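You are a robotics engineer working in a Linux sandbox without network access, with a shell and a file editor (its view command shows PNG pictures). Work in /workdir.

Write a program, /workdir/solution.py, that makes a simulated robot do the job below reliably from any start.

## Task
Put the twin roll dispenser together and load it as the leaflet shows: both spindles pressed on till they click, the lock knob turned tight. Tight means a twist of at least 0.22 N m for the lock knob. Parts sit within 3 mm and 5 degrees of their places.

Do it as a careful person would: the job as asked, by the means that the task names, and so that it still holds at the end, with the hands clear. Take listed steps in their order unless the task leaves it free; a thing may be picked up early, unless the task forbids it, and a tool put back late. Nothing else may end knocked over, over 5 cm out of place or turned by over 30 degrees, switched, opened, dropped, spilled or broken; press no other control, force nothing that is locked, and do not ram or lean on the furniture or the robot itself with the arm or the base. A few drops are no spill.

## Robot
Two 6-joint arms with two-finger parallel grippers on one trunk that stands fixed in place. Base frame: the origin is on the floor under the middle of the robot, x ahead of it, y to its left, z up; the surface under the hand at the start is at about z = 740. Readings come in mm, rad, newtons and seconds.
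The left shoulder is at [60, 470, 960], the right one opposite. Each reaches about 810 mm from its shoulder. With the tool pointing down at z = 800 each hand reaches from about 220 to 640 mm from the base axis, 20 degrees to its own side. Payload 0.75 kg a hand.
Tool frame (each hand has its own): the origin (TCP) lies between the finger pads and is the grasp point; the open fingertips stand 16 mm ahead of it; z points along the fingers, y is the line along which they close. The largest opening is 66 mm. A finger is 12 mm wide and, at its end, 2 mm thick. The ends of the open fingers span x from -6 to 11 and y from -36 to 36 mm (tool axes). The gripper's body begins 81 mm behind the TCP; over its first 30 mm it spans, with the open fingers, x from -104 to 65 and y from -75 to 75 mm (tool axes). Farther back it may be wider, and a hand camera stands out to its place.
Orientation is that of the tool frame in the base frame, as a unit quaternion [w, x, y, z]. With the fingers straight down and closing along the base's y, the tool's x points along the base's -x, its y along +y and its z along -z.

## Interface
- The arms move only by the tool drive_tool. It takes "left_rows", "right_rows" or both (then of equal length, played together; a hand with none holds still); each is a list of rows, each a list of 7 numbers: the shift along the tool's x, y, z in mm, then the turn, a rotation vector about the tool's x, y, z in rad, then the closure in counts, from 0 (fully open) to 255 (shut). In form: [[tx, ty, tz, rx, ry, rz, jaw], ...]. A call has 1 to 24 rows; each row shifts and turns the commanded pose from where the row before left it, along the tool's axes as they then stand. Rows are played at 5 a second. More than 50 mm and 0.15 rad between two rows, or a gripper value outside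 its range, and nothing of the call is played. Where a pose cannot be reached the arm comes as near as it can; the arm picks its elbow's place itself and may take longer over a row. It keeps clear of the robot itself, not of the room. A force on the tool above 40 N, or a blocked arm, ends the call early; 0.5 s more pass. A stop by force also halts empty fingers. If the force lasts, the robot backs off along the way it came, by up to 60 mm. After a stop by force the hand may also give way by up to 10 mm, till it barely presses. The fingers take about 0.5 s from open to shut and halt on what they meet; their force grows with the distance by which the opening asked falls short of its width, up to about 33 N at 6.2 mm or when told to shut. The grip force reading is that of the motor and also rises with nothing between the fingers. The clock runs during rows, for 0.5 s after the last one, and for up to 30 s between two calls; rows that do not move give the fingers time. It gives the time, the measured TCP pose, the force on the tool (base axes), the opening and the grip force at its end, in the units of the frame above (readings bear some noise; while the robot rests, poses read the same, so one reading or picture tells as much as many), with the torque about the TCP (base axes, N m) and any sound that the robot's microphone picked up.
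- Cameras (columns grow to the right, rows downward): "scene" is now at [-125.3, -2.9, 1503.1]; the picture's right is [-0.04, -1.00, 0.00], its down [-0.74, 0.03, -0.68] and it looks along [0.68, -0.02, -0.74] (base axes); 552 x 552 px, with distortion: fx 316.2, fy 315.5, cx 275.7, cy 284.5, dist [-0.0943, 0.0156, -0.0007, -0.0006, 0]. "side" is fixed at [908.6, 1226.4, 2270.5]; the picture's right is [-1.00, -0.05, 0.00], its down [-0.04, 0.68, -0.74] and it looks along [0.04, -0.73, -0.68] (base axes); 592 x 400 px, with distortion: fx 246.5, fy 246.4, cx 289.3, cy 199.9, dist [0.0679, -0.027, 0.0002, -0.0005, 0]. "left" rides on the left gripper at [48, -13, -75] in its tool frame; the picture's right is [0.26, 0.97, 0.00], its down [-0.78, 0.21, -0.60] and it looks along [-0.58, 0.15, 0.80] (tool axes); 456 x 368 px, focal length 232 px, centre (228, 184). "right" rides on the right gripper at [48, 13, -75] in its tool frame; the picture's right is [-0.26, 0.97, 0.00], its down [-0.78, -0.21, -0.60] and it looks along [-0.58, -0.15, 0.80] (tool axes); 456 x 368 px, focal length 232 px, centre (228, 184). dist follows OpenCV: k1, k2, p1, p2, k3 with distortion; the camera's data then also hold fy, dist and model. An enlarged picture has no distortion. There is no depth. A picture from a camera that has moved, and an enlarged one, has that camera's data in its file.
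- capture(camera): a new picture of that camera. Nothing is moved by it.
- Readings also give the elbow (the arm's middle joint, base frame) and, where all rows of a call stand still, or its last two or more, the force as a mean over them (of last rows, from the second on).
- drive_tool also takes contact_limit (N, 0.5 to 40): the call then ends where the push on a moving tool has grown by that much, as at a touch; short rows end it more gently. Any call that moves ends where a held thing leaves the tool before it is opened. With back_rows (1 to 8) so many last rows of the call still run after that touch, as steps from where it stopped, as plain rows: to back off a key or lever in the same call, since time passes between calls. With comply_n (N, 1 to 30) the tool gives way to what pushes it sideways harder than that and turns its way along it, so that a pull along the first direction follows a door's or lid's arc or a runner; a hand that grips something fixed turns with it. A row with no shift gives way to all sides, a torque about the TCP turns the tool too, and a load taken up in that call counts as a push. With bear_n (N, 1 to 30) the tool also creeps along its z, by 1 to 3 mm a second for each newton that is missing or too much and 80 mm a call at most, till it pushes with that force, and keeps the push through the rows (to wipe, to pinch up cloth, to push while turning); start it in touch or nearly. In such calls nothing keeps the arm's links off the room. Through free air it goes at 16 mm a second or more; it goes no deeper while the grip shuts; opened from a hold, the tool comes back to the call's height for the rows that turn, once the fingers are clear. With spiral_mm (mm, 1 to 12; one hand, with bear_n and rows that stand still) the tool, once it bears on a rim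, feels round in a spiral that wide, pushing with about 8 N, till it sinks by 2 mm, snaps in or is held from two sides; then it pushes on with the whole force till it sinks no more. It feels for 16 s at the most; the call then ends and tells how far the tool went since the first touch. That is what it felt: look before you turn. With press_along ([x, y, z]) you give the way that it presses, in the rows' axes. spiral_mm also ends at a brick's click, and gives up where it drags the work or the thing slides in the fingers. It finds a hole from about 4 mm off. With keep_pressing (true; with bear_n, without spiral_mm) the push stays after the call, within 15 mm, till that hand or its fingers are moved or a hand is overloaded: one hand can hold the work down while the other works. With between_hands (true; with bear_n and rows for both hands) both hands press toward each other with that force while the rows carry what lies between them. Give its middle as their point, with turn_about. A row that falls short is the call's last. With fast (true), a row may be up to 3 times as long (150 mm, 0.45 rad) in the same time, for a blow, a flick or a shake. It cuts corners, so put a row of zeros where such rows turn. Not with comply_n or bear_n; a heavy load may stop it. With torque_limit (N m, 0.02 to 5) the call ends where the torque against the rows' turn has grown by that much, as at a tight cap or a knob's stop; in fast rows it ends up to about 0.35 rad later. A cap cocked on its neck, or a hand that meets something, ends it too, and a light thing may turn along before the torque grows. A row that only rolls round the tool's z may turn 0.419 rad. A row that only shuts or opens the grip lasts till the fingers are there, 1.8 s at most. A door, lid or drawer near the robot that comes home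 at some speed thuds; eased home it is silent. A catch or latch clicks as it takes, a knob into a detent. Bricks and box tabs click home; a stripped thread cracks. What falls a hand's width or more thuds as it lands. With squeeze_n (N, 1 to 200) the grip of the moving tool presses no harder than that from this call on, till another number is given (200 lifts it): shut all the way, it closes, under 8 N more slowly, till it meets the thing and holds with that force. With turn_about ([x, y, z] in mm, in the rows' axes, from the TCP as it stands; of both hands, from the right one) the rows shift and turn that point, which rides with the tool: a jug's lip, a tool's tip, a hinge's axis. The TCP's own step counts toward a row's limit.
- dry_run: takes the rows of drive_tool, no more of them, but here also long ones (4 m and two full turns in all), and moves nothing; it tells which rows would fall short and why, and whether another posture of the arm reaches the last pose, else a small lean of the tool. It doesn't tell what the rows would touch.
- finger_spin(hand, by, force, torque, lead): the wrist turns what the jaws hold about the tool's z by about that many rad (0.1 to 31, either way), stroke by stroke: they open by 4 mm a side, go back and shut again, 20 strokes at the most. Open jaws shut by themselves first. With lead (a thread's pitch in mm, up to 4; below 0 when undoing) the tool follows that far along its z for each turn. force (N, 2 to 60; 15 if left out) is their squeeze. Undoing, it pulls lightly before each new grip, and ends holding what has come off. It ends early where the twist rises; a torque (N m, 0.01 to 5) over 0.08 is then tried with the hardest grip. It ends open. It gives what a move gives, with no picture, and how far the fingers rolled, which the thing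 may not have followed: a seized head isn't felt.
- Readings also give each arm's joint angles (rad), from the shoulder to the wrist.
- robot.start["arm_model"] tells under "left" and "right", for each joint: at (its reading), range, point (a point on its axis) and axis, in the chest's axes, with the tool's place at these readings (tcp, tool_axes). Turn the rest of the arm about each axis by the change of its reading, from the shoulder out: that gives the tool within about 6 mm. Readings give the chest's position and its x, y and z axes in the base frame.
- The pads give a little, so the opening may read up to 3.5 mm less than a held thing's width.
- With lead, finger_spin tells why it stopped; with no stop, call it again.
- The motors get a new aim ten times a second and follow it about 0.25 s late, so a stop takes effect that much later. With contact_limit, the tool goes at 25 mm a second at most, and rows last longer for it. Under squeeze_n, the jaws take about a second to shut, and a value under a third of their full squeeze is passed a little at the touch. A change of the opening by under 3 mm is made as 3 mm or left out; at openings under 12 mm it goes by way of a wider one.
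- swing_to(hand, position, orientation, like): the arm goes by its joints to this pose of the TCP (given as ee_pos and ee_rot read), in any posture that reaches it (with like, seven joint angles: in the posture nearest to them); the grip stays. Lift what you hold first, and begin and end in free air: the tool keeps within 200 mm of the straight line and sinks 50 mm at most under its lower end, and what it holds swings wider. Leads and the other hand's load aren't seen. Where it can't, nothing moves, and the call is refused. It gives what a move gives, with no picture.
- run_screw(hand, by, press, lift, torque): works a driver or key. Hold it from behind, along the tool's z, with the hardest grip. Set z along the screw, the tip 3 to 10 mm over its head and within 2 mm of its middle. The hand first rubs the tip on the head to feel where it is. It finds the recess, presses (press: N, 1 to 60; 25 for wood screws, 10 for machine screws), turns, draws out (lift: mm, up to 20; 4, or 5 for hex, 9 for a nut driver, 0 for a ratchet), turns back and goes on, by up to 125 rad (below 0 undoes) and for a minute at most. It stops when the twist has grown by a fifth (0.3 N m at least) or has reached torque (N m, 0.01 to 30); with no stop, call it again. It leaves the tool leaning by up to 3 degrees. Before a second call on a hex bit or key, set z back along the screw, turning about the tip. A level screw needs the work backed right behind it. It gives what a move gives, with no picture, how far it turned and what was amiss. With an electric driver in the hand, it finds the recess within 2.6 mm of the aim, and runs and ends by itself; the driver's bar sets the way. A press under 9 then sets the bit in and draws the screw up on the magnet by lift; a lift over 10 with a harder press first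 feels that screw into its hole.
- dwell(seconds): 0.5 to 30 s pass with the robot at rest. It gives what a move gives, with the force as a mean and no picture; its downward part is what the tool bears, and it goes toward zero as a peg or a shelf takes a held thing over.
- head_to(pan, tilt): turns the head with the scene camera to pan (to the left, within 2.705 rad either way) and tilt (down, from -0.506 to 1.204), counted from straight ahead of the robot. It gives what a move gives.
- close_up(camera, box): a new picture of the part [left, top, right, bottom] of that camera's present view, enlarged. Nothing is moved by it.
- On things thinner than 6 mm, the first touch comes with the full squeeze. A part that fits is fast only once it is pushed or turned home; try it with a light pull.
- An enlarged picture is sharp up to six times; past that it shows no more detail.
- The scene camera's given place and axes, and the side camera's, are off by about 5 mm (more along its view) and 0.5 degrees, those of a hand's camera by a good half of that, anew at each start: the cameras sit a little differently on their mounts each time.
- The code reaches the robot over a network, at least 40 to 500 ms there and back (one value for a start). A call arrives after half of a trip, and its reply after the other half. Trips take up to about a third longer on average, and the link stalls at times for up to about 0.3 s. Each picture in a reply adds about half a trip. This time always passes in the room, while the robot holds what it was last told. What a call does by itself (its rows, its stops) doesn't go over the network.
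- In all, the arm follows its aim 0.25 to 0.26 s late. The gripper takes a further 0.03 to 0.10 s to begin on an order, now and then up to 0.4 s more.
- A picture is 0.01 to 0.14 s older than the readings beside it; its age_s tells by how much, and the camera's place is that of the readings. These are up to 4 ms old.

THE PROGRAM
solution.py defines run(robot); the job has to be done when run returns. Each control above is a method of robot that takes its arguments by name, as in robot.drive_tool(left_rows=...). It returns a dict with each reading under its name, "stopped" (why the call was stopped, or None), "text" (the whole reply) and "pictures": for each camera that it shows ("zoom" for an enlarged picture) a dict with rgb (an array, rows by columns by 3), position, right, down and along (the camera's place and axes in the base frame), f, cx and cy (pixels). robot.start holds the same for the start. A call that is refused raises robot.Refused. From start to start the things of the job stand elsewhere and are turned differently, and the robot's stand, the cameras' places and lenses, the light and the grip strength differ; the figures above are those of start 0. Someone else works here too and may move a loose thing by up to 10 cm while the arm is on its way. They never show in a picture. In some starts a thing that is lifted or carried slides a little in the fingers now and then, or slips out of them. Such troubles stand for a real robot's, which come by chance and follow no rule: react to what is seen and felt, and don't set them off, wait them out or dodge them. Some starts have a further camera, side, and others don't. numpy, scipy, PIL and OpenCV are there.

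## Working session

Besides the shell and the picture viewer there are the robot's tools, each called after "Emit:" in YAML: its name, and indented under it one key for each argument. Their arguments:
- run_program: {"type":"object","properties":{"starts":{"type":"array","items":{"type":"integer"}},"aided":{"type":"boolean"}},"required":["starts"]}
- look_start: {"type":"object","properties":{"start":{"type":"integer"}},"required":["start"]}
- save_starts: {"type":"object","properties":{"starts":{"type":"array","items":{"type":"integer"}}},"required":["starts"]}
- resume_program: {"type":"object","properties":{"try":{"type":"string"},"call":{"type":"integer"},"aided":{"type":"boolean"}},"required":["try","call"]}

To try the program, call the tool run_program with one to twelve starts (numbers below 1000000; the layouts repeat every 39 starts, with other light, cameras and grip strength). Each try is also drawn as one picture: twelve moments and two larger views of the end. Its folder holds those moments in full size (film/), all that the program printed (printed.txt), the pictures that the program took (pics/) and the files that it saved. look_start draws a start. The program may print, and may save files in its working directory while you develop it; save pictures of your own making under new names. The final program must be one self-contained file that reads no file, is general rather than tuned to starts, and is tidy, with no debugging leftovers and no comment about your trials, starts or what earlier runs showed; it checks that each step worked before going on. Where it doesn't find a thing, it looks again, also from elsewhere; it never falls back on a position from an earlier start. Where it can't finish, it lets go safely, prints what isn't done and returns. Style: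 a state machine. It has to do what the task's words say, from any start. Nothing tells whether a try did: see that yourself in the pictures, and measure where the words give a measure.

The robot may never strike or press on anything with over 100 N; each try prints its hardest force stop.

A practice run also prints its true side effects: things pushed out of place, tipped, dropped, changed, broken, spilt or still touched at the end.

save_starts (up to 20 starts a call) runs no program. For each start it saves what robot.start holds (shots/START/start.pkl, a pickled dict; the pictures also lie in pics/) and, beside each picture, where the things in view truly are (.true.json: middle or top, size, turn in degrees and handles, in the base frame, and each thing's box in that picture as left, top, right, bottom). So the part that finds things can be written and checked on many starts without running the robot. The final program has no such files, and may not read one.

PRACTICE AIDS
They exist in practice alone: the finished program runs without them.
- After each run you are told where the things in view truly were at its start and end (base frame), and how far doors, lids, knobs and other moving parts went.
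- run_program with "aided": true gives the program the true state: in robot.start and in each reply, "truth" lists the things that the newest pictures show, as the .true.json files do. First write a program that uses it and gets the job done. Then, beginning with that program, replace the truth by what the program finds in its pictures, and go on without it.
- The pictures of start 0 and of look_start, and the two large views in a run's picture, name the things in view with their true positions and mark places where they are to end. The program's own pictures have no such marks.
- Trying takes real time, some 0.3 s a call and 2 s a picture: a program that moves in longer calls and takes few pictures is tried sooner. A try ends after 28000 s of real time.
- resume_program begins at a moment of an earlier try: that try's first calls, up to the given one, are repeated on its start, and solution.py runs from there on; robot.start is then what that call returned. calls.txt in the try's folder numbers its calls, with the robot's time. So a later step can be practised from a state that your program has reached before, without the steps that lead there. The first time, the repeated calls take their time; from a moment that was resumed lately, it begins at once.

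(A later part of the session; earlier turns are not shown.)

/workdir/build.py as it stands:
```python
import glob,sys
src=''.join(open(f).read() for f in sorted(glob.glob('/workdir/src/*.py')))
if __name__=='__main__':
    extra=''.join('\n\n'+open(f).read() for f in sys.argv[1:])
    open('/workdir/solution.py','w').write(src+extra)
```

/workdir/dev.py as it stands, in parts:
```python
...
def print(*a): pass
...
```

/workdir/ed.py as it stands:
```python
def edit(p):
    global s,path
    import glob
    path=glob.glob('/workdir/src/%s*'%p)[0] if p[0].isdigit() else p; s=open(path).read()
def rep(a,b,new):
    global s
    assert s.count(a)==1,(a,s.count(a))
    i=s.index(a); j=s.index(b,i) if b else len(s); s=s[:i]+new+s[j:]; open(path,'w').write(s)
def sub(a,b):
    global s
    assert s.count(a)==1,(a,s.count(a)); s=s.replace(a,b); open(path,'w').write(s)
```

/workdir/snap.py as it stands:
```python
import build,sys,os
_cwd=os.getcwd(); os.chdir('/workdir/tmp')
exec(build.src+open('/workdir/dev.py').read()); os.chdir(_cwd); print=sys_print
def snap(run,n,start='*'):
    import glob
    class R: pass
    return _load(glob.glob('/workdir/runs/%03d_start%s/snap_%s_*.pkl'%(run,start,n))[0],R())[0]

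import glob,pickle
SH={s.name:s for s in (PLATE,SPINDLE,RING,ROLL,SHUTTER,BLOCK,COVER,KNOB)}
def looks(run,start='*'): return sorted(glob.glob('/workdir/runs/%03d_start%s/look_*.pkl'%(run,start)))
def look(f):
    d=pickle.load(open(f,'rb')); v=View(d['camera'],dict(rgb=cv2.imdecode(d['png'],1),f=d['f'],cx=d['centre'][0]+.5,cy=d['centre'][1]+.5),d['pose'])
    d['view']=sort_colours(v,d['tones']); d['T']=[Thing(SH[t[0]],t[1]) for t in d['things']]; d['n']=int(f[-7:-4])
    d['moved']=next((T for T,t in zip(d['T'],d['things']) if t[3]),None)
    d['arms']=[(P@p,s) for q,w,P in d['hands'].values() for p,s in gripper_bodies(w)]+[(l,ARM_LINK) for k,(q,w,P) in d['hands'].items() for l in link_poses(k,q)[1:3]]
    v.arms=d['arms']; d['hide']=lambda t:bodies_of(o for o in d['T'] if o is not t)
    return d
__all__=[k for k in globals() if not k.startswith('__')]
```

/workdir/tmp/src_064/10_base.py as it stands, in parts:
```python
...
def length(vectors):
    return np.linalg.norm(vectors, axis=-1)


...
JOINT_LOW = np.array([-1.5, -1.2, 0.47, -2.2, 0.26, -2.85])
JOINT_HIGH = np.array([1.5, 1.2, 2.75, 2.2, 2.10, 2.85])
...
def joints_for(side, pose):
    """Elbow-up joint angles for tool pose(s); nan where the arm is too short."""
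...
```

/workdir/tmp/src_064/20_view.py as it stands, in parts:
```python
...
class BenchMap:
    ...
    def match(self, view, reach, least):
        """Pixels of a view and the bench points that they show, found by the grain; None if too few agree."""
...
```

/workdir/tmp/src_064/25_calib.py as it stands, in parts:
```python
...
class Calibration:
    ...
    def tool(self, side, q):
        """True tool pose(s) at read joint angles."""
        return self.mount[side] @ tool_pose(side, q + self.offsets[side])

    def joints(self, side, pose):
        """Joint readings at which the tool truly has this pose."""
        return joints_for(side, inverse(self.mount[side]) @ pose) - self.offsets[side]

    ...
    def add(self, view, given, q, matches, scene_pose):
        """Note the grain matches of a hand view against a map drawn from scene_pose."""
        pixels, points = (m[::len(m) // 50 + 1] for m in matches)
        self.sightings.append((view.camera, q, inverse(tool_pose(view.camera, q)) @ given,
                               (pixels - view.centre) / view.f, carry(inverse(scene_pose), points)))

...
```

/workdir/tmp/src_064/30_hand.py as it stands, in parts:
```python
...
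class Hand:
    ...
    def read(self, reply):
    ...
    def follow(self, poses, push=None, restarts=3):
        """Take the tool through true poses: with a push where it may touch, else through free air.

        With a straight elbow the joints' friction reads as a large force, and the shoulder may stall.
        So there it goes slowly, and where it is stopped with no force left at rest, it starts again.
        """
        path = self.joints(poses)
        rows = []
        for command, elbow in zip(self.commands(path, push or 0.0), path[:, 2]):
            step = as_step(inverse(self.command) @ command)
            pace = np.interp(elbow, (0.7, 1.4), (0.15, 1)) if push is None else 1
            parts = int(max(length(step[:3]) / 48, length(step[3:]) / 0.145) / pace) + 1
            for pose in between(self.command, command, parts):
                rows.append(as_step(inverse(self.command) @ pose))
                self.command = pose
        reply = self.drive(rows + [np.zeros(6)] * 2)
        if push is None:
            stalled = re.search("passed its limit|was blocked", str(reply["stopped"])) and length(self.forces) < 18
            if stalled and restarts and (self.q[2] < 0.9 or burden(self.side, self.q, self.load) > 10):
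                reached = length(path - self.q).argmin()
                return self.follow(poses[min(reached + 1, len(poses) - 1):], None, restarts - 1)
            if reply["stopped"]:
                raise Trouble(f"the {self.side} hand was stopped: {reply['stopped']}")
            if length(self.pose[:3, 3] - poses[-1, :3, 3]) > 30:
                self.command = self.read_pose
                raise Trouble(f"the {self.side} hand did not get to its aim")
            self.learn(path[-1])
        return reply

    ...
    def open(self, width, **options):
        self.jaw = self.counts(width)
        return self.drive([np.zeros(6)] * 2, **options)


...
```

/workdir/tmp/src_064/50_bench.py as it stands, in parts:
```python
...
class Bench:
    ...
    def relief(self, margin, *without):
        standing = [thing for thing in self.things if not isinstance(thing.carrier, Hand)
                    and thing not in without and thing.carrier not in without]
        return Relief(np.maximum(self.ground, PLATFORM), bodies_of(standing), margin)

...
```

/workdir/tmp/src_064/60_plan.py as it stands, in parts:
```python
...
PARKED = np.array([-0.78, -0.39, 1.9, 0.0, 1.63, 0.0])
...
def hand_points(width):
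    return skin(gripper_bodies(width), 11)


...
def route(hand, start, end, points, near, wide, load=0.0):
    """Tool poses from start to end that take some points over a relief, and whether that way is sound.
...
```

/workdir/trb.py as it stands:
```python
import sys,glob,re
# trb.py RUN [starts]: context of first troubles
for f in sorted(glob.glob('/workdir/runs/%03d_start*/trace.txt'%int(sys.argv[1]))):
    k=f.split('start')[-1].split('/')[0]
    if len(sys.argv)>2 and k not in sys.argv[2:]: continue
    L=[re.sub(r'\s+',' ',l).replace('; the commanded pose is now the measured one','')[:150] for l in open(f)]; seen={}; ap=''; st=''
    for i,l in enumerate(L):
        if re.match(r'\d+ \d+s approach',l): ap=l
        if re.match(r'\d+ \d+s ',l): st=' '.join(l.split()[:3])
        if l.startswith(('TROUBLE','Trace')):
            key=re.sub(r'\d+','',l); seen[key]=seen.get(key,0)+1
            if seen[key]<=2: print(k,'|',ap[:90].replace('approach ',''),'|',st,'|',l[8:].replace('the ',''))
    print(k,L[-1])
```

Emit:
run_program:
  starts: [195,196,197,198,200,201,202,204,205,209,210,231]
  aided: true

```text
start 195: the program ran to its end; ended at 1356 s after 654 calls; force stops 0; side effects: none; picture: runs/064_start195/film.png
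truly, at the start (base frame, mm): back plate middle [480.0, 0.0, 811.0], turned -90.0 degrees; dispenser cover middle [426.0, -402.0, 805.0], turned -165.0 degrees; shutter middle [309.0, -197.0, 793.0], turned -116.0 degrees; brake ring middle [276.0, 407.0, 745.0], turned 144.0 degrees; pink toilet roll middle [315.0, 21.0, 789.0], turned -73.0 degrees; brake ring middle [300.0, 306.0, 745.0], turned 53.0 degrees; pink toilet roll middle [431.0, 402.0, 789.0], turned 118.0 degrees; lock knob middle [284.0, -88.0, 751.0], turned 50.0 degrees; roll spindle middle [612.0, 71.0, 758.0], turned 84.0 degrees; roll spindle middle [382.0, 224.0, 758.0], turned 175.0 degrees; slotted block middle [309.0, -197.0, 754.0], turned -116.0 degrees
truly, at the end (base frame, mm): back plate middle [329.0, 30.0, 811.0], turned -91.0 degrees; dispenser cover middle [330.0, 30.0, 809.0], turned -91.0 degrees; shutter middle [267.0, -15.0, 789.0], turned -91.0 degrees; brake ring middle [329.0, -34.0, 749.0], turned -98.0 degrees; pink toilet roll middle [330.0, -35.0, 803.0], turned -143.0 degrees; brake ring middle [330.0, 92.0, 749.0], turned 21.0 degrees; pink toilet roll middle [332.0, 93.0, 803.0], turned -4.0 degrees; lock knob middle [329.0, 30.0, 886.0], turned -98.0 degrees; roll spindle middle [328.0, -33.0, 796.0], turned -154.0 degrees; roll spindle middle [330.0, 92.0, 796.0], turned 62.0 degrees
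TROUBLE the left hand was stopped: stopped in row 8 (left hand): the held thing left the tool; the commanded pose is now the measured one
end 654 calls 1354s sim 1330s real seated 9

start 196: the program ran to its end; ended at 1256 s after 641 calls; force stops 0; side effects: none; picture: runs/064_start196/film.png
truly, at the start (base frame, mm): back plate middle [520.0, 25.0, 811.0], turned 82.0 degrees; dispenser cover middle [501.0, -299.0, 805.0], turned -84.0 degrees; shutter middle [345.0, -176.0, 793.0], turned -96.0 degrees; brake ring middle [302.0, 332.0, 745.0], turned -131.0 degrees; pink toilet roll middle [336.0, 61.0, 789.0], turned -127.0 degrees; brake ring middle [501.0, 523.0, 745.0], turned -30.0 degrees; pink toilet roll middle [508.0, 354.0, 789.0], turned -130.0 degrees; lock knob middle [350.0, -79.0, 751.0], turned 71.0 degrees; roll spindle middle [463.0, 215.0, 758.0], turned 23.0 degrees; roll spindle middle [325.0, 217.0, 758.0], turned -90.0 degrees; slotted block middle [345.0, -176.0, 754.0], turned -96.0 degrees
truly, at the end (base frame, mm): back plate middle [364.0, 87.0, 811.0], turned -79.0 degrees; dispenser cover middle [364.0, 87.0, 809.0], turned -79.0 degrees; shutter middle [313.0, 29.0, 789.0], turned 101.0 degrees; brake ring middle [351.0, 149.0, 749.0], turned 135.0 degrees; pink toilet roll middle [378.0, 24.0, 803.0], turned -24.0 degrees; brake ring middle [376.0, 25.0, 749.0], turned -97.0 degrees; pink toilet roll middle [353.0, 149.0, 803.0], turned 179.0 degrees; lock knob middle [364.0, 87.0, 886.0], turned 40.0 degrees; roll spindle middle [376.0, 25.0, 796.0], turned -78.0 degrees; roll spindle middle [352.0, 148.0, 796.0], turned 3.0 degrees
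end 641 calls 1256s sim 1408s real seated 9

start 197: the program ran to its end; ended at 1310 s after 703 calls; force stops 0; side effects: none; picture: runs/064_start197/film.png
truly, at the start (base frame, mm): back plate middle [574.0, -114.0, 811.0], turned -108.0 degrees; dispenser cover middle [618.0, -429.0, 805.0], turned -51.0 degrees; shutter middle [352.0, -260.0, 793.0], turned -109.0 degrees; brake ring middle [453.0, 163.0, 745.0], turned 73.0 degrees; pink toilet roll middle [572.0, 126.0, 789.0], turned -157.0 degrees; brake ring middle [467.0, 371.0, 745.0], turned -163.0 degrees; pink toilet roll middle [598.0, 417.0, 789.0], turned 132.0 degrees; lock knob middle [358.0, -359.0, 751.0], turned 51.0 degrees; roll spindle middle [412.0, 49.0, 758.0], turned 57.0 degrees; roll spindle middle [343.0, -73.0, 758.0], turned 109.0 degrees; slotted block middle [352.0, -260.0, 754.0], turned -109.0 degrees
truly, at the end (base frame, mm): back plate middle [387.0, -14.0, 811.0], turned -88.0 degrees; dispenser cover middle [387.0, -13.0, 809.0], turned -88.0 degrees; shutter middle [327.0, -62.0, 789.0], turned -88.0 degrees; brake ring middle [385.0, 49.0, 749.0], turned 32.0 degrees; pink toilet roll middle [385.0, 49.0, 803.0], turned -137.0 degrees; brake ring middle [389.0, -76.0, 749.0], turned -118.0 degrees; pink toilet roll middle [390.0, -76.0, 803.0], turned 106.0 degrees; lock knob middle [387.0, -14.0, 886.0], turned 10.0 degrees; roll spindle middle [385.0, 49.0, 796.0], turned 38.0 degrees; roll spindle middle [389.0, -77.0, 796.0], turned -150.0 degrees
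end 703 calls 1309s sim 1349s real seated 9

start 198: the program ran to its end; ended at 1355 s after 731 calls; force stops 0; side effects: none; picture: runs/064_start198/film.png
truly, at the start (base frame, mm): back plate middle [585.0, -69.0, 811.0], turned 72.0 degrees; dispenser cover middle [609.0, -390.0, 805.0], turned -132.0 degrees; shutter middle [343.0, -99.0, 793.0], turned -116.0 degrees; brake ring middle [483.0, 466.0, 745.0], turned -105.0 degrees; pink toilet roll middle [526.0, 181.0, 789.0], turned -116.0 degrees; brake ring middle [327.0, 312.0, 745.0], turned 115.0 degrees; pink toilet roll middle [539.0, 343.0, 789.0], turned -82.0 degrees; lock knob middle [381.0, -313.0, 751.0], turned -162.0 degrees; roll spindle middle [327.0, 106.0, 758.0], turned -127.0 degrees; roll spindle middle [437.0, 32.0, 758.0], turned 92.0 degrees; slotted block middle [343.0, -99.0, 754.0], turned -116.0 degrees
truly, at the end (base frame, mm): back plate middle [484.0, -93.0, 811.0], turned 92.0 degrees; dispenser cover middle [485.0, -93.0, 809.0], turned 92.0 degrees; shutter middle [544.0, -45.0, 789.0], turned 92.0 degrees; brake ring middle [482.0, -30.0, 749.0], turned 179.0 degrees; pink toilet roll middle [487.0, -154.0, 803.0], turned -160.0 degrees; brake ring middle [486.0, -156.0, 749.0], turned 58.0 degrees; pink toilet roll middle [483.0, -28.0, 803.0], turned 161.0 degrees; lock knob middle [484.0, -93.0, 886.0], turned -6.0 degrees; roll spindle middle [482.0, -30.0, 796.0], turned 107.0 degrees; roll spindle middle [486.0, -156.0, 796.0], turned -122.0 degrees
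TROUBLE the right hand did not get to its aim
end 731 calls 1355s sim 1439s real seated 9

start 200: the program ran to its end; ended at 1368 s after 696 calls; force stops 0; side effects: none; picture: runs/064_start200/film.png
truly, at the start (base frame, mm): back plate middle [490.0, -29.0, 811.0], turned -87.0 degrees; dispenser cover middle [603.0, -399.0, 805.0], turned 1.0 degrees; shutter middle [338.0, -304.0, 793.0], turned -108.0 degrees; brake ring middle [349.0, 274.0, 745.0], turned 87.0 degrees; pink toilet roll middle [461.0, 196.0, 789.0], turned -79.0 degrees; brake ring middle [334.0, 168.0, 745.0], turned -18.0 degrees; pink toilet roll middle [518.0, 363.0, 789.0], turned -98.0 degrees; lock knob middle [322.0, -423.0, 751.0], turned -43.0 degrees; roll spindle middle [355.0, 67.0, 758.0], turned 125.0 degrees; roll spindle middle [334.0, -93.0, 758.0], turned 110.0 degrees; slotted block middle [338.0, -304.0, 754.0], turned -108.0 degrees
truly, at the end (base frame, mm): back plate middle [394.0, -113.0, 811.0], turned -178.0 degrees; dispenser cover middle [394.0, -113.0, 809.0], turned -178.0 degrees; shutter middle [346.0, -53.0, 789.0], turned 2.0 degrees; brake ring middle [457.0, -110.0, 749.0], turned -106.0 degrees; pink toilet roll middle [333.0, -115.0, 803.0], turned 19.0 degrees; brake ring middle [331.0, -115.0, 749.0], turned -31.0 degrees; pink toilet roll middle [455.0, -109.0, 803.0], turned -154.0 degrees; lock knob middle [394.0, -113.0, 886.0], turned 44.0 degrees; roll spindle middle [331.0, -115.0, 796.0], turned 152.0 degrees
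TROUBLE the lock knob is no longer where it was
end 696 calls 1366s sim 1442s real seated 9

start 201: the program ran to its end; ended at 1391 s after 712 calls; force stops 0; side effects: none; picture: runs/064_start201/film.png
truly, at the start (base frame, mm): back plate middle [437.0, -133.0, 811.0], turned -87.0 degrees; dispenser cover middle [623.0, -477.0, 805.0], turned 153.0 degrees; shutter middle [379.0, -375.0, 793.0], turned -107.0 degrees; brake ring middle [418.0, 306.0, 745.0], turned -64.0 degrees; pink toilet roll middle [618.0, 144.0, 789.0], turned -81.0 degrees; brake ring middle [338.0, 72.0, 745.0], turned 87.0 degrees; pink toilet roll middle [555.0, 295.0, 789.0], turned 18.0 degrees; lock knob middle [311.0, -280.0, 751.0], turned 39.0 degrees; roll spindle middle [600.0, -173.0, 758.0], turned 63.0 degrees; roll spindle middle [592.0, 4.0, 758.0], turned 74.0 degrees; slotted block middle [379.0, -375.0, 754.0], turned -107.0 degrees
truly, at the end (base frame, mm): back plate middle [394.0, -28.0, 811.0], turned -88.0 degrees; dispenser cover middle [394.0, -27.0, 809.0], turned -88.0 degrees; shutter middle [334.0, -76.0, 789.0], turned -88.0 degrees; brake ring middle [391.0, 35.0, 749.0], turned -31.0 degrees; pink toilet roll middle [397.0, -88.0, 803.0], turned 26.0 degrees; brake ring middle [396.0, -91.0, 749.0], turned -46.0 degrees; pink toilet roll middle [393.0, 37.0, 803.0], turned -26.0 degrees; lock knob middle [394.0, -28.0, 886.0], turned -115.0 degrees; roll spindle middle [397.0, -91.0, 796.0], turned -75.0 degrees; roll spindle middle [391.0, 35.0, 796.0], turned -152.0 degrees; slotted block middle [378.0, -375.0, 754.0], turned -107.0 degrees
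TROUBLE the spindle does not reach the bench
end 712 calls 1390s sim 1401s real seated 9

start 202: the program ran to its end; ended at 1378 s after 733 calls; force stops 0; side effects: none; picture: runs/064_start202/film.png
truly, at the start (base frame, mm): back plate middle [467.0, -77.0, 811.0], turned -83.0 degrees; dispenser cover middle [564.0, -379.0, 805.0], turned -13.0 degrees; shutter middle [299.0, -291.0, 793.0], turned -127.0 degrees; brake ring middle [302.0, 58.0, 745.0], turned -43.0 degrees; pink toilet roll middle [536.0, 151.0, 789.0], turned -17.0 degrees; brake ring middle [327.0, 311.0, 745.0], turned 60.0 degrees; pink toilet roll middle [739.0, 299.0, 789.0], turned -83.0 degrees; lock knob middle [387.0, -410.0, 751.0], turned 112.0 degrees; roll spindle middle [365.0, 176.0, 758.0], turned -28.0 degrees; roll spindle middle [495.0, 320.0, 758.0], turned -56.0 degrees; slotted block middle [299.0, -291.0, 754.0], turned -127.0 degrees
truly, at the end (base frame, mm): back plate middle [351.0, -26.0, 811.0], turned -83.0 degrees; dispenser cover middle [352.0, -26.0, 809.0], turned -83.0 degrees; shutter middle [296.0, -78.0, 789.0], turned -83.0 degrees; brake ring middle [344.0, 37.0, 749.0], turned -127.0 degrees; pink toilet roll middle [361.0, -88.0, 803.0], turned -13.0 degrees; brake ring middle [359.0, -88.0, 749.0], turned -57.0 degrees; pink toilet roll middle [346.0, 37.0, 803.0], turned -4.0 degrees; lock knob middle [351.0, -26.0, 886.0], turned -170.0 degrees; roll spindle middle [344.0, 37.0, 796.0], turned -113.0 degrees; roll spindle middle [359.0, -88.0, 796.0], turned -135.0 degrees
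TROUBLE the spindle is no longer where it was
TROUBLE the left hand was stopped: stopped in row 11 (left hand): the held thing left the tool; the commanded pose is now the measured one
end 733 calls 1377s sim 1344s real seated 9

start 204: the program ran to its end; ended at 1413 s after 672 calls; force stops 0; side effects: none; picture: runs/064_start204/film.png
truly, at the start (base frame, mm): back plate middle [583.0, -27.0, 811.0], turned 105.0 degrees; dispenser cover middle [556.0, -342.0, 805.0], turned -93.0 degrees; shutter middle [417.0, -237.0, 793.0], turned -99.0 degrees; brake ring middle [359.0, 72.0, 745.0], turned -32.0 degrees; pink toilet roll middle [494.0, 230.0, 789.0], turned 84.0 degrees; brake ring middle [575.0, 467.0, 745.0], turned 85.0 degrees; pink toilet roll middle [679.0, 294.0, 789.0], turned 160.0 degrees; lock knob middle [330.0, -229.0, 751.0], turned -162.0 degrees; roll spindle middle [414.0, -96.0, 758.0], turned -61.0 degrees; roll spindle middle [374.0, 319.0, 758.0], turned -71.0 degrees; slotted block middle [417.0, -237.0, 754.0], turned -99.0 degrees
truly, at the end (base frame, mm): back plate middle [441.0, -69.0, 811.0], turned -15.0 degrees; dispenser cover middle [441.0, -69.0, 809.0], turned -16.0 degrees; shutter middle [469.0, -141.0, 789.0], turned -15.0 degrees; brake ring middle [501.0, -86.0, 749.0], turned -17.0 degrees; pink toilet roll middle [381.0, -53.0, 803.0], turned 8.0 degrees; brake ring middle [380.0, -53.0, 749.0], turned 116.0 degrees; pink toilet roll middle [503.0, -86.0, 803.0], turned -109.0 degrees; lock knob middle [441.0, -69.0, 886.0], turned 54.0 degrees; roll spindle middle [501.0, -86.0, 796.0], turned -36.0 degrees; roll spindle middle [380.0, -53.0, 796.0], turned 152.0 degrees
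end 672 calls 1410s sim 1387s real seated 9

start 205: the program ran to its end; ended at 1333 s after 684 calls; force stops 0; side effects: none; picture: runs/064_start205/film.png
truly, at the start (base frame, mm): back plate middle [503.0, 52.0, 811.0], turned -98.0 degrees; dispenser cover middle [574.0, -307.0, 805.0], turned -21.0 degrees; shutter middle [371.0, -195.0, 793.0], turned -105.0 degrees; brake ring middle [325.0, 133.0, 745.0], turned 69.0 degrees; pink toilet roll middle [560.0, 269.0, 789.0], turned 96.0 degrees; brake ring middle [413.0, 428.0, 745.0], turned -80.0 degrees; pink toilet roll middle [534.0, 471.0, 789.0], turned 98.0 degrees; lock knob middle [281.0, -198.0, 751.0], turned 142.0 degrees; roll spindle middle [333.0, -51.0, 758.0], turned 96.0 degrees; roll spindle middle [414.0, 314.0, 758.0], turned -48.0 degrees; slotted block middle [371.0, -195.0, 754.0], turned -105.0 degrees
truly, at the end (base frame, mm): back plate middle [383.0, -45.0, 811.0], turned -177.0 degrees; dispenser cover middle [384.0, -44.0, 809.0], turned -177.0 degrees; shutter middle [335.0, 14.0, 789.0], turned 3.0 degrees; brake ring middle [320.0, -47.0, 749.0], turned -65.0 degrees; pink toilet roll middle [321.0, -49.0, 803.0], turned 146.0 degrees; brake ring middle [447.0, -41.0, 749.0], turned 86.0 degrees; pink toilet roll middle [447.0, -41.0, 803.0], turned 32.0 degrees; lock knob middle [383.0, -45.0, 886.0], turned 62.0 degrees; roll spindle middle [321.0, -47.0, 796.0], turned 136.0 degrees; roll spindle middle [446.0, -42.0, 796.0], turned 51.0 degrees
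TROUBLE the left hand was stopped: stopped in row 7 (left hand): the held thing left the tool; the commanded pose is now the measured one
end 684 calls 1331s sim 1353s real seated 9

start 209: the program ran to its end; ended at 1388 s after 691 calls; force stops 0; side effects: none; picture: runs/064_start209/film.png
truly, at the start (base frame, mm): back plate middle [562.0, -170.0, 811.0], turned -177.0 degrees; dispenser cover middle [590.0, -569.0, 805.0], turned -1.0 degrees; shutter middle [516.0, -425.0, 793.0], turned -112.0 degrees; brake ring middle [433.0, 72.0, 745.0], turned 154.0 degrees; pink toilet roll middle [565.0, 22.0, 789.0], turned 25.0 degrees; brake ring middle [654.0, 159.0, 745.0], turned 31.0 degrees; pink toilet roll middle [471.0, 225.0, 789.0], turned 24.0 degrees; lock knob middle [414.0, -326.0, 751.0], turned 52.0 degrees; roll spindle middle [398.0, -39.0, 758.0], turned -156.0 degrees; roll spindle middle [344.0, -132.0, 758.0], turned -70.0 degrees; slotted block middle [516.0, -425.0, 754.0], turned -112.0 degrees
truly, at the end (base frame, mm): back plate middle [386.0, -49.0, 811.0], turned -88.0 degrees; dispenser cover middle [385.0, -49.0, 809.0], turned -88.0 degrees; shutter middle [326.0, -98.0, 789.0], turned -88.0 degrees; brake ring middle [388.0, -111.0, 749.0], turned 126.0 degrees; pink toilet roll middle [385.0, 12.0, 803.0], turned -6.0 degrees; brake ring middle [383.0, 14.0, 749.0], turned -100.0 degrees; pink toilet roll middle [390.0, -110.0, 803.0], turned -5.0 degrees; lock knob middle [386.0, -49.0, 886.0], turned -58.0 degrees; roll spindle middle [383.0, 14.0, 796.0], turned 32.0 degrees; roll spindle middle [388.0, -112.0, 796.0], turned -86.0 degrees
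end 691 calls 1387s sim 1378s real seated 9

start 210: the program ran to its end; ended at 1402 s after 775 calls; force stops 0; side effects: none; picture: runs/064_start210/film.png
truly, at the start (base frame, mm): back plate middle [494.0, -212.0, 811.0], turned 8.0 degrees; dispenser cover middle [574.0, -526.0, 805.0], turned 143.0 degrees; shutter middle [331.0, -389.0, 793.0], turned -107.0 degrees; brake ring middle [348.0, 188.0, 745.0], turned 150.0 degrees; pink toilet roll middle [575.0, 18.0, 789.0], turned -161.0 degrees; brake ring middle [504.0, 272.0, 745.0], turned -139.0 degrees; pink toilet roll middle [692.0, 220.0, 789.0], turned -84.0 degrees; lock knob middle [292.0, -215.0, 751.0], turned 90.0 degrees; roll spindle middle [323.0, 67.0, 758.0], turned 95.0 degrees; roll spindle middle [451.0, 123.0, 758.0], turned 102.0 degrees; slotted block middle [331.0, -389.0, 754.0], turned -107.0 degrees
truly, at the end (base frame, mm): back plate middle [391.0, -39.0, 811.0], turned -62.0 degrees; dispenser cover middle [390.0, -40.0, 809.0], turned -62.0 degrees; shutter middle [358.0, -109.0, 789.0], turned -62.0 degrees; brake ring middle [361.0, 16.0, 749.0], turned -135.0 degrees; pink toilet roll middle [361.0, 16.0, 803.0], turned 95.0 degrees; brake ring middle [420.0, -95.0, 749.0], turned -83.0 degrees; pink toilet roll middle [419.0, -96.0, 803.0], turned -11.0 degrees; lock knob middle [391.0, -39.0, 886.0], turned 122.0 degrees; roll spindle middle [361.0, 16.0, 796.0], turned 98.0 degrees; roll spindle middle [420.0, -95.0, 796.0], turned -38.0 degrees; slotted block middle [332.0, -389.0, 754.0], turned -107.0 degrees
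end 775 calls 1401s sim 1413s real seated 9

start 231: the program ran to its end; ended at 1481 s after 770 calls; force stops 0; side effects: none; picture: runs/064_start231/film.png
truly, at the start (base frame, mm): back plate middle [564.0, -197.0, 811.0], turned 71.0 degrees; dispenser cover middle [626.0, -517.0, 805.0], turned 43.0 degrees; shutter middle [397.0, -343.0, 793.0], turned -80.0 degrees; brake ring middle [406.0, 201.0, 745.0], turned 71.0 degrees; pink toilet roll middle [527.0, 55.0, 789.0], turned 86.0 degrees; brake ring middle [364.0, 107.0, 745.0], turned -153.0 degrees; pink toilet roll middle [611.0, 267.0, 789.0], turned 12.0 degrees; lock knob middle [403.0, -442.0, 751.0], turned 71.0 degrees; roll spindle middle [359.0, -9.0, 758.0], turned 133.0 degrees; roll spindle middle [657.0, 41.0, 758.0], turned -85.0 degrees; slotted block middle [397.0, -343.0, 754.0], turned -80.0 degrees
truly, at the end (base frame, mm): back plate middle [389.0, -43.0, 811.0], turned -89.0 degrees; dispenser cover middle [390.0, -43.0, 809.0], turned -89.0 degrees; shutter middle [328.0, -90.0, 789.0], turned 91.0 degrees; brake ring middle [388.0, 21.0, 749.0], turned -32.0 degrees; pink toilet roll middle [392.0, -105.0, 803.0], turned 147.0 degrees; brake ring middle [390.0, -105.0, 749.0], turned -143.0 degrees; pink toilet roll middle [387.0, 20.0, 803.0], turned -63.0 degrees; lock knob middle [389.0, -43.0, 886.0], turned -179.0 degrees; roll spindle middle [390.0, -106.0, 796.0], turned -75.0 degrees; roll spindle middle [388.0, 20.0, 796.0], turned -99.0 degrees
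TROUBLE the left hand was stopped: stopped in row 8 (left hand): the held thing left the tool; the commanded pose is now the measured one
end 770 calls 1480s sim 1525s real seated 9
```

```bash
cd /workdir; python3 trb.py 64 2>&1 | cut -c1-210; cat an30.py | cut -c1-220
```

```text
195 | 177 370s spindle left spot [269.97 611. ] cost 7.2 pitch 37->37 rise 0  | 188 400s transport | left hand was stopped: stopped in row 8 (left hand): held thing left tool 
195 end 654 calls 1354s sim 1330s real seated 9 
196 end 641 calls 1256s sim 1408s real seated 9 
197 end 703 calls 1309s sim 1349s real seated 9 
198 | 600 1120s lock knob right seat cost 0.6 pitch 0->0 rise 0  | 722 1336s survey | right hand did not get to its aim 
198 end 731 calls 1355s sim 1439s real seated 9 
200 | 549 1086s lock knob right seat cost 0.2 pitch 0->0 rise 0  | 549 1086s approach | lock knob is no longer where it was 
200 end 696 calls 1366s sim 1442s real seated 9 
201 | 106 187s spindle right spot [ 465. -548.] cost 4.6 pitch 28->28 rise 0  | 118 224s lower | spindle does not reach bench 
201 end 712 calls 1390s sim 1401s real seated 9 
202 | 83 132s spindle left spot [424. 600.03] cost 4.0 pitch 5->5 rise 0  | 83 132s approach | spindle is no longer where it was 
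202 | 363 668s back plate left spot [345. -30.] cost 0.6 pitch 19->19 rise 0  | 373 696s transport | left hand was stopped: stopped in row 11 (left hand): held thing left tool 
202 end 733 calls 1377s sim 1344s real seated 9 
204 end 672 calls 1410s sim 1387s real seated 9 
205 | 344 651s back plate left spot [390. -45.] cost 4.8 pitch 25->25 rise 0  | 354 677s transport | left hand was stopped: stopped in row 7 (left hand): held thing left tool 
205 end 684 calls 1331s sim 1353s real seated 9 
209 end 691 calls 1387s sim 1378s real seated 9 
210 end 775 calls 1401s sim 1413s real seated 9 
231 | 196 380s spindle left spot [596. 450.03] cost 10.4 pitch 46->46 rise 0  | 207 407s transport | left hand was stopped: stopped in row 8 (left hand): held thing left tool 
231 end 770 calls 1480s sim 1525s real seated 9 
from snap import *
import sys
run,s=int(sys.argv[1]),sys.argv[2]; lo,hi=int(sys.argv[3]),int(sys.argv[4]); kind=sys.argv[5]
for f in sorted(looks(run,s),key=lambda f:int(f.split('_')[-1][:-4])):
    n=int(f.split('_')[-1][:-4])
    if not lo<=n<=hi: continue
    d=pickle.load(open(f,'rb'))
    T=d['truth'] or []
    P=[t for t in T if KIND.get(t['name']) is PLATE]; S=[t for t in T if KIND.get(t['name']) is SH[kind]]
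    for t in S:
        if P:
            p=P[0]; r=turn(Z,-p['yaw']*DEG)[:3,:3]@(np.array(t['centre'])-p['centre'])
            print(n,d['camera'],d['state'],r.round(1),'tilt',t.get('tilt'),'yaw',t['yaw'],'plate',p['centre'],p['yaw'])
```

```bash
cd /workdir && awk '$1>=716 && $1<=731' runs/064_start198/calls.log | cut -c1-150; awk '/^106 /,/^135 /' runs/064_start201/trace.txt | cut -c1-130 | head -34; awk '/^549 /,/^570 /' runs/064_start200/trace.txt | cut -c1-130 | head -14
```

```text
716 1328.5 drive_tool right {} p[484.3, -94.4, 910.4] F[1.1, 2.7, -1.8] w34.7 g33.1  
717 1329.9 drive_tool right {} p[484.4, -94.2, 910.2] F[-2.7, -1.5, 4.5] w34.7 g32.3  
718 1331.2 drive_tool right {} p[484.5, -94.1, 910.1] F[6.6, 4.9, 14.2] w34.7 g33.1  
719 1332.4 drive_tool right {} p[484.4, -94.2, 910.0] F[7.2, 4.1, 14.5] w34.7 g32.7  
720 1333.6 drive_tool right {} p[484.3, -94.3, 909.9] F[-2.0, -2.9, 9.4] w34.7 g32.8  
721 1335.0 drive_tool right {} p[484.3, -94.5, 910.3] F[9.3, 6.5, -0.4] w34.7 g33.4  
722 1336.2 drive_tool right {} p[483.2, -94.7, 911.3] F[-0.2, -0.3, -2.8] w45.8 g0.0  
723 1341.7 drive_tool right {} p[526.7, -191.9, 956.4] F[10.7, 5.7, 1.1] w45.8 g0.1  
724 1347.0 drive_tool right {} p[469.5, -538.5, 1055.1] F[7.7, -1.7, 1.6] w45.8 g0.1  
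725 1352.4 drive_tool right {} p[254.8, -653.1, 1067.1] F[2.6, -3.5, 1.8] w45.8 g0.0  
726 1353.8 drive_tool right {} p[253.6, -652.8, 1067.1] F[1.2, -1.2, 0.9] w45.8 g0.1  
727 1354.8 drive_tool right {} p[253.6, -652.8, 1067.1] F[0.5, -0.2, -0.8] w45.8 g0.0  
106 187s check
106 187s choose
106 187s approach spindle right spot [ 465. -548.] cost 4.6 pitch 28->28 rise 0
   fit spindle ['r', 's'] 0.77 [ 0.03 -0.13  0.  ] [ 0.    0.   -0.21]
   fit spindle ['r', 's'] 0.77 [ 0. -0.  0.] [-0. -0.  0.]
   fit spindle ['r', 's'] 0.59 [-0.57 -1.04  0.  ] [-0.   -0.   -0.01]
110 202s grip
    w 34.30
115 211s transport
118 224s lower
    119 p0 to -0 rel [-43.2   7.4   0.8] [-0.6 -0.2  1.8] F [2.31, -0.11, 19.5] w 34.30
   fit spindle ['r', 's'] 0.19 [0.57 1.14 0.57] [ 3.09  0.06 -0.98]
   fit spindle ['r', 's'] 0.14 [ 0.37 -2.84 -0.47] [-2.83 -0.04  0.5 ]
   fit spindle ['r', 's'] 0.27 [0.52 1.18 1.73] [ 4.16  0.16 -1.29]
   fit spindle ['r', 's'] 0.12 [ 0.03  1.36 -1.78] [ 0.77 -0.08 -0.38]
   fit spindle ['r', 's'] 0.58 [ 0.03 -3.96 -0.4 ] [-0.25 -0.09  0.27]
   fit spindle ['r', 's'] 0.20 [-0.5   1.61  0.67] [-1.79 -0.01  0.52]
   fit spindle ['r', 's'] 0.23 [-0.93  3.68 -1.09] [ 2.02  0.03 -0.43]
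   fit spindle ['r', 's'] 0.20 [-0.38  0.89  1.3 ] [-2.02 -0.08  0.83]
   fit spindle ['r', 's'] 0.14 [-0.08  2.09  0.  ] [ 1.3   0.03 -0.27]
   fit spindle ['r', 's'] 0.15 [-1.19 -3.4  -0.87] [-5.17 -0.12  1.52]
TROUBLE the spindle does not reach the bench
121 226s recover
121 226s survey
   fit cover ['s'] 0.05 [-1.15 -1.01  0.  ] [ 0.    0.   -0.04]
126 232s check
126 232s choose
126 232s search
144 301s choose
144 301s transport
147 314s lower
    148 p0 to 0 rel [-10.3  -0.6   0.2] [-0.   0.1 -0.1] F [-5.18, -3.81, 2.36] w 34.30
    149 p0 to 0 rel [ 0.6 -0.4 -0.1] [-0.1  0.2 -0.1] F [-5.17, -3.47, 2.62] w 34.30
149 318s release
549 1086s choose
549 1086s approach lock knob right seat cost 0.2 pitch 0->0 rise 0
   fit lock knob ['r', 's'] 0.06 [ 1.78 -0.47  0.  ] [0.   0.   1.96]
TROUBLE the lock knob is no longer where it was
553 1099s recover
555 1103s survey
   fit lock knob ['s'] 0.06 [ 2.32 -1.22  0.  ] [0.   0.   1.28]
562 1113s check
562 1113s choose
562 1113s approach lock knob right seat cost 0.0 pitch 0->0 rise 0
   fit lock knob ['r', 's'] 0.78 [-0.07  0.29  0.  ] [ 0.    0.   -3.03]
566 1124s grip
    w 34.40
571 1134s transport
```

```bash
cd /workdir && cat > an51.py <<'E'
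from snap import *
import numpy as np
np.set_printoptions(precision=2,suppress=True,linewidth=200)
j=snap(64,722,198); h=j.move.hand; print(h.q, h.pose[:3,3], joints_for('right',h.command))
pose=j.rig.calibration.tool(h.side,PARKED)
near,wide=(j.bench.relief(m) for m in (3,21))
path,ok=route(h,h.pose,pose,hand_points(h.width),near,wide)
print(ok); print(np.c_[path[:,:3,3],h.joints(path)][::3])
j=snap(64,726,198); h=j.move.hand; print(h.q,h.pose[:3,3], pose[:3,3])
print(JOINT_LOW,JOINT_HIGH)
E
python3 an51.py; awk '/^6[89][0-9] /,/^731 /' runs/064_start198/trace.txt | cut -c1-130 | tail -32; sed -n '/^def joints_for/,/^def strain/p' src/10_base.py
```

```text
[ 0.68  0.82  0.79  0.13  1.5  -2.32] [484.46 -93.74 905.93] [ 0.68  0.81  0.78  0.13  1.51 -2.28]
True
[[ 484.46  -93.74  905.93    0.68    0.82    0.79    0.13    1.5    -2.32]
 [ 479.68  -97.92  944.56    0.68    0.78    0.73    0.13    1.6    -2.32]
 [ 480.1   -99.56  944.94    0.67    0.78    0.74    0.13    1.6    -2.31]
 [ 493.07 -117.99  945.9     0.63    0.76    0.76    0.14    1.59   -2.25]
 [ 514.33 -161.49  937.18    0.55    0.71    0.89    0.14    1.51   -2.11]
 [ 531.68 -230.6   965.41    0.42    0.6     0.99    0.14    1.51   -1.9 ]
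 [ 536.48 -317.91  997.07    0.26    0.47    1.11    0.13    1.51   -1.65]
 [ 519.49 -412.99 1027.5     0.08    0.32    1.25    0.12    1.51   -1.36]
 [ 477.98 -501.85 1052.64   -0.11    0.16    1.39    0.09    1.52   -1.05]
 [ 417.94 -571.67 1070.08   -0.3     0.01    1.54    0.07    1.54   -0.76]
 [ 351.78 -616.21 1079.59   -0.47   -0.13    1.66    0.04    1.56   -0.49]
 [ 292.63 -637.79 1082.84   -0.61   -0.25    1.77    0.02    1.59   -0.27]
 [ 249.39 -644.44 1082.56   -0.71   -0.33    1.85    0.01    1.61   -0.11]
 [ 225.76 -644.91 1081.44   -0.77   -0.38    1.89    0.      1.63   -0.02]
 [ 221.27 -644.74 1081.14   -0.78   -0.39    1.9    -0.      1.63    0.  ]]
    regrip rel [-0.  -0.4  0.8] [ 0.   0.  -8.7] F [6.07, 4.91, -0.58] w 34.70 Tz 0.02
694 1293s screw
    695 p8 to -1 rel [ 0.  -0.5  0.6] [-0.   0.  -8.7] F [3.94, 2.68, 1.06] w 34.70 Tz 0.00
    696 p14 to -1 rel [-0.2 -0.6  0.4] [-0.1  0.1 -8.7] F [7.17, 5.72, 11.35] w 34.70 Tz 0.06
    screw rel [-0.4 -0.3 -1.2] [ 0.6  0.1 50.2] F [6.19, 4.99, 9.51] w 34.70 Tz 0.12
697 1302s regrip
    698 p0 to -1 rel [-0.1 -0.3 -0.8] [ 0.5  0.3 50.2] F [3.72, 2.09, 0.44] w 34.70 Tz 0.01
   fit lock knob ['r'] 0.84 [ 0.7  -1.09  0.83] [ 0.    0.   -0.02]
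    regrip rel [ 0.2 -0.2  0.1] [ 0.   0.  50.2] F [-4.62, -3.64, 0.94] w 34.20 Tz -0.03
703 1311s screw
    704 p8 to -2 rel [ 0.2 -0.3 -0.1] [ 0.  -0.2 50.2] F [-8.11, -6.81, 5.55] w 34.20 Tz 0.03
    705 p14 to -2 rel [ 0.1 -0.3 -0.1] [ 0.  -0.2 50.2] F [2.99, 2.89, 9.5] w 34.20 Tz 0.00
   ! 706 stopped in row 7 (right hand): the torque grew by the amount asked; the commanded pose is now the measured one stopped in
    screw rel [-0.3  0.1 -0.2] [  0.1   0.1 -20.1] F [0.9, 0.0, 0.6] w 34.20 Tz -0.32
706 1316s regrip
    707 p0 to -0 rel [-0.5  1.8  0.2] [ -0.1  -0.  -17.9] F [12.31, 10.06, -6.57] w 34.20 Tz 0.03
   fit lock knob ['r'] 0.57 [-0.72 -1.82 -9.82] [ 0.    0.   -0.01]
    regrip rel [-0.6  2.6  2.4] [  0.   0. -18.] F [7.44, 5.72, 0.04] w 34.70 Tz -0.05
716 1328s tighten
    717 p12 to 0 rel [-0.8  2.4  2.2] [  0.    0.1 -18. ] F [-1.94, -0.92, 5.11] w 34.70 Tz -0.08
    718 p18 to 0 rel [-1.   2.3  2.1] [ -0.1   0.2 -17.9] F [6.22, 4.59, 14.46] w 34.70 Tz -0.01
      twist 0.41 13.88
      twist 0.46 10.06
    tighten rel [-0.9  2.5  2. ] [  0.    0.3 -23.7] F [0.92, -0.47, 10.06] w 34.70 Tz 0.46
720 1334s release
    721 p0 to 2 rel [-0.8  2.7  2.3] [ -0.    0.2 -23.8] F [7.51, 5.94, 0.33] w 34.70 Tz -0.02
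722 1336s survey
TROUBLE the right hand did not get to its aim
725 1352s recover
727 1355s survey
   fit cover ['s'] 0.96 [ 1.02 -1.97  0.  ] [0.   0.   1.81]
731 1355s check
def joints_for(side, pose):
    """Elbow-up joint angles for tool pose(s); nan where the arm is too short."""
    sign = SIDES[side]
    wrist = pose[..., :3, 3] - HAND * pose[..., :3, 2] - shoulder(side)
    azimuth = np.arctan2(wrist[..., 1], wrist[..., 0])
    radius = length(wrist[..., :2])
    upper, crook = np.hypot(*UPPER_ARM), np.arctan2(*UPPER_ARM)
    cosine = (length(wrist) ** 2 - upper ** 2 - FOREARM ** 2) / (2 * upper * FOREARM)
    bend = np.arccos(np.where(abs(cosine) <= 1, cosine, np.nan))
    q1 = (np.arctan2(radius, wrist[..., 2]) - crook
          - np.arctan2(FOREARM * np.sin(bend), upper + FOREARM * np.cos(bend)))
    rest = turn(Y, -(q1 + bend + crook)) @ turn(Z, -azimuth) @ pose
    return np.stack([sign * azimuth, q1, bend + crook,
                     sign * np.arctan2(rest[..., 1, 2], rest[..., 0, 2]),
                     np.arccos(np.clip(rest[..., 2, 2], -1, 1)),
                     sign * np.arctan2(rest[..., 2, 1], -rest[..., 2, 0])], -1)


def within_limits(q, slack=0.0):
    return ((q >= JOINT_LOW - slack) & (q <= JOINT_HIGH + slack)).all(-1)


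def strain(q):Traceback (most recent call last):
  File "/workdir/an51.py", line 9, in <module>
    j=snap(64,726,198); h=j.move.hand; print(h.q,h.pose[:3,3], pose[:3,3])
  File "/workdir/snap.py", line 7, in snap
    return _load(glob.glob('/workdir/runs/%03d_start%s/snap_%s_*.pkl'%(run,start,n))[0],R())[0]
                 ~~~~~~~~~~~~~~~~~~~~~~~~~~~~~~~~~~~~~~~~~~~~~~~~~~~~~~~~~~~~~~~~~~~^^^
IndexError: list index out of range
```

```bash
cd /workdir && cat > an52.py <<'E'
import glob,re
seen=set(); tot=set()
for d in sorted(glob.glob('runs/0[4-6]*_start*')):
    try: L=open(d+'/trace.txt').read().split('\n')
    except: continue
    if not L[0].startswith('0 0s'): continue
    st=d.split('start')[1]; cur='';n=0
    if 'seated 9' in L[-2] or True: tot.add(st)
    for i,l in enumerate(L):
        if re.match(r'\d+ \d+s approach',l): cur=l
        if re.match(r'\d+ \d+s transport',l): n+=1
        if re.match(r'\d+ \d+s \w+',l): state=l
        if l.startswith('   !') and 'left the tool' in l:
            print(d[5:],'lift',n,cur.split('approach ')[-1].split(' cost')[0],'|',' '.join(state.split()[:3]),'|',L[-2].split('real')[-1])
print(len(tot))
E
python3 an52.py
```

```text
054_start0 lift 6 spindle left spot [344.97 611.  ] | 186 324s transport |  seated 9
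054_start0 lift 11 roll left seat | 373 661s survey |  seated 9
054_start2 lift 12 cover right seat | 461 829s transport |  seated 9
054_start2 lift 13 cover right seat | 479 867s transport |  seated 9
054_start6 lift 9 roll left seat | 337 590s transport |  seated 9
054_start7 lift 10 roll left seat | 359 705s survey |  seated 9
055_start14 lift 3 back plate right spot [390. 150.] | 115 214s transport |  seated 9
057_start41 lift 3 back plate right spot [405. 120.] | 119 203s transport |  seated 9
057_start54 lift 5 spindle left seat | 188 357s transport |  seated 0
058_start48 lift 6 shutter right seat | 282 528s transport |  seated 0
059_start134 lift 5 spindle left spot [359.97 289.  ] | 185 367s transport |  seated 6
059_start137 lift 5 spindle left seat | 188 374s transport |  seated 6
060_start145 lift 4 spindle left seat | 165 417s align |  seated 0
064_start195 lift 5 spindle left spot [269.97 611.  ] | 188 400s transport |  seated 9
064_start202 lift 10 back plate left spot [345. -30.] | 373 696s transport |  seated 9
064_start205 lift 11 back plate left spot [390. -45.] | 354 677s transport |  seated 9
064_start231 lift 6 spindle left spot [596.   450.03] | 207 407s transport |  seated 9
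75
```

```bash
cd /workdir && cat > e.py <<'E'
from ed import *
edit('30')
sub('''        path = self.joints(poses)
        rows = []
''','''        path, rows = self.joints(poses), []
        if length(path[-1] - self.q) > 0.5:
            self.extra_sag /= 2
''')
E
python3 e.py && python3 build.py dev.py && rm -rf tmp/src_065 && cp -r src tmp/src_065 && cat hook.py
```

```text
(no output)
```

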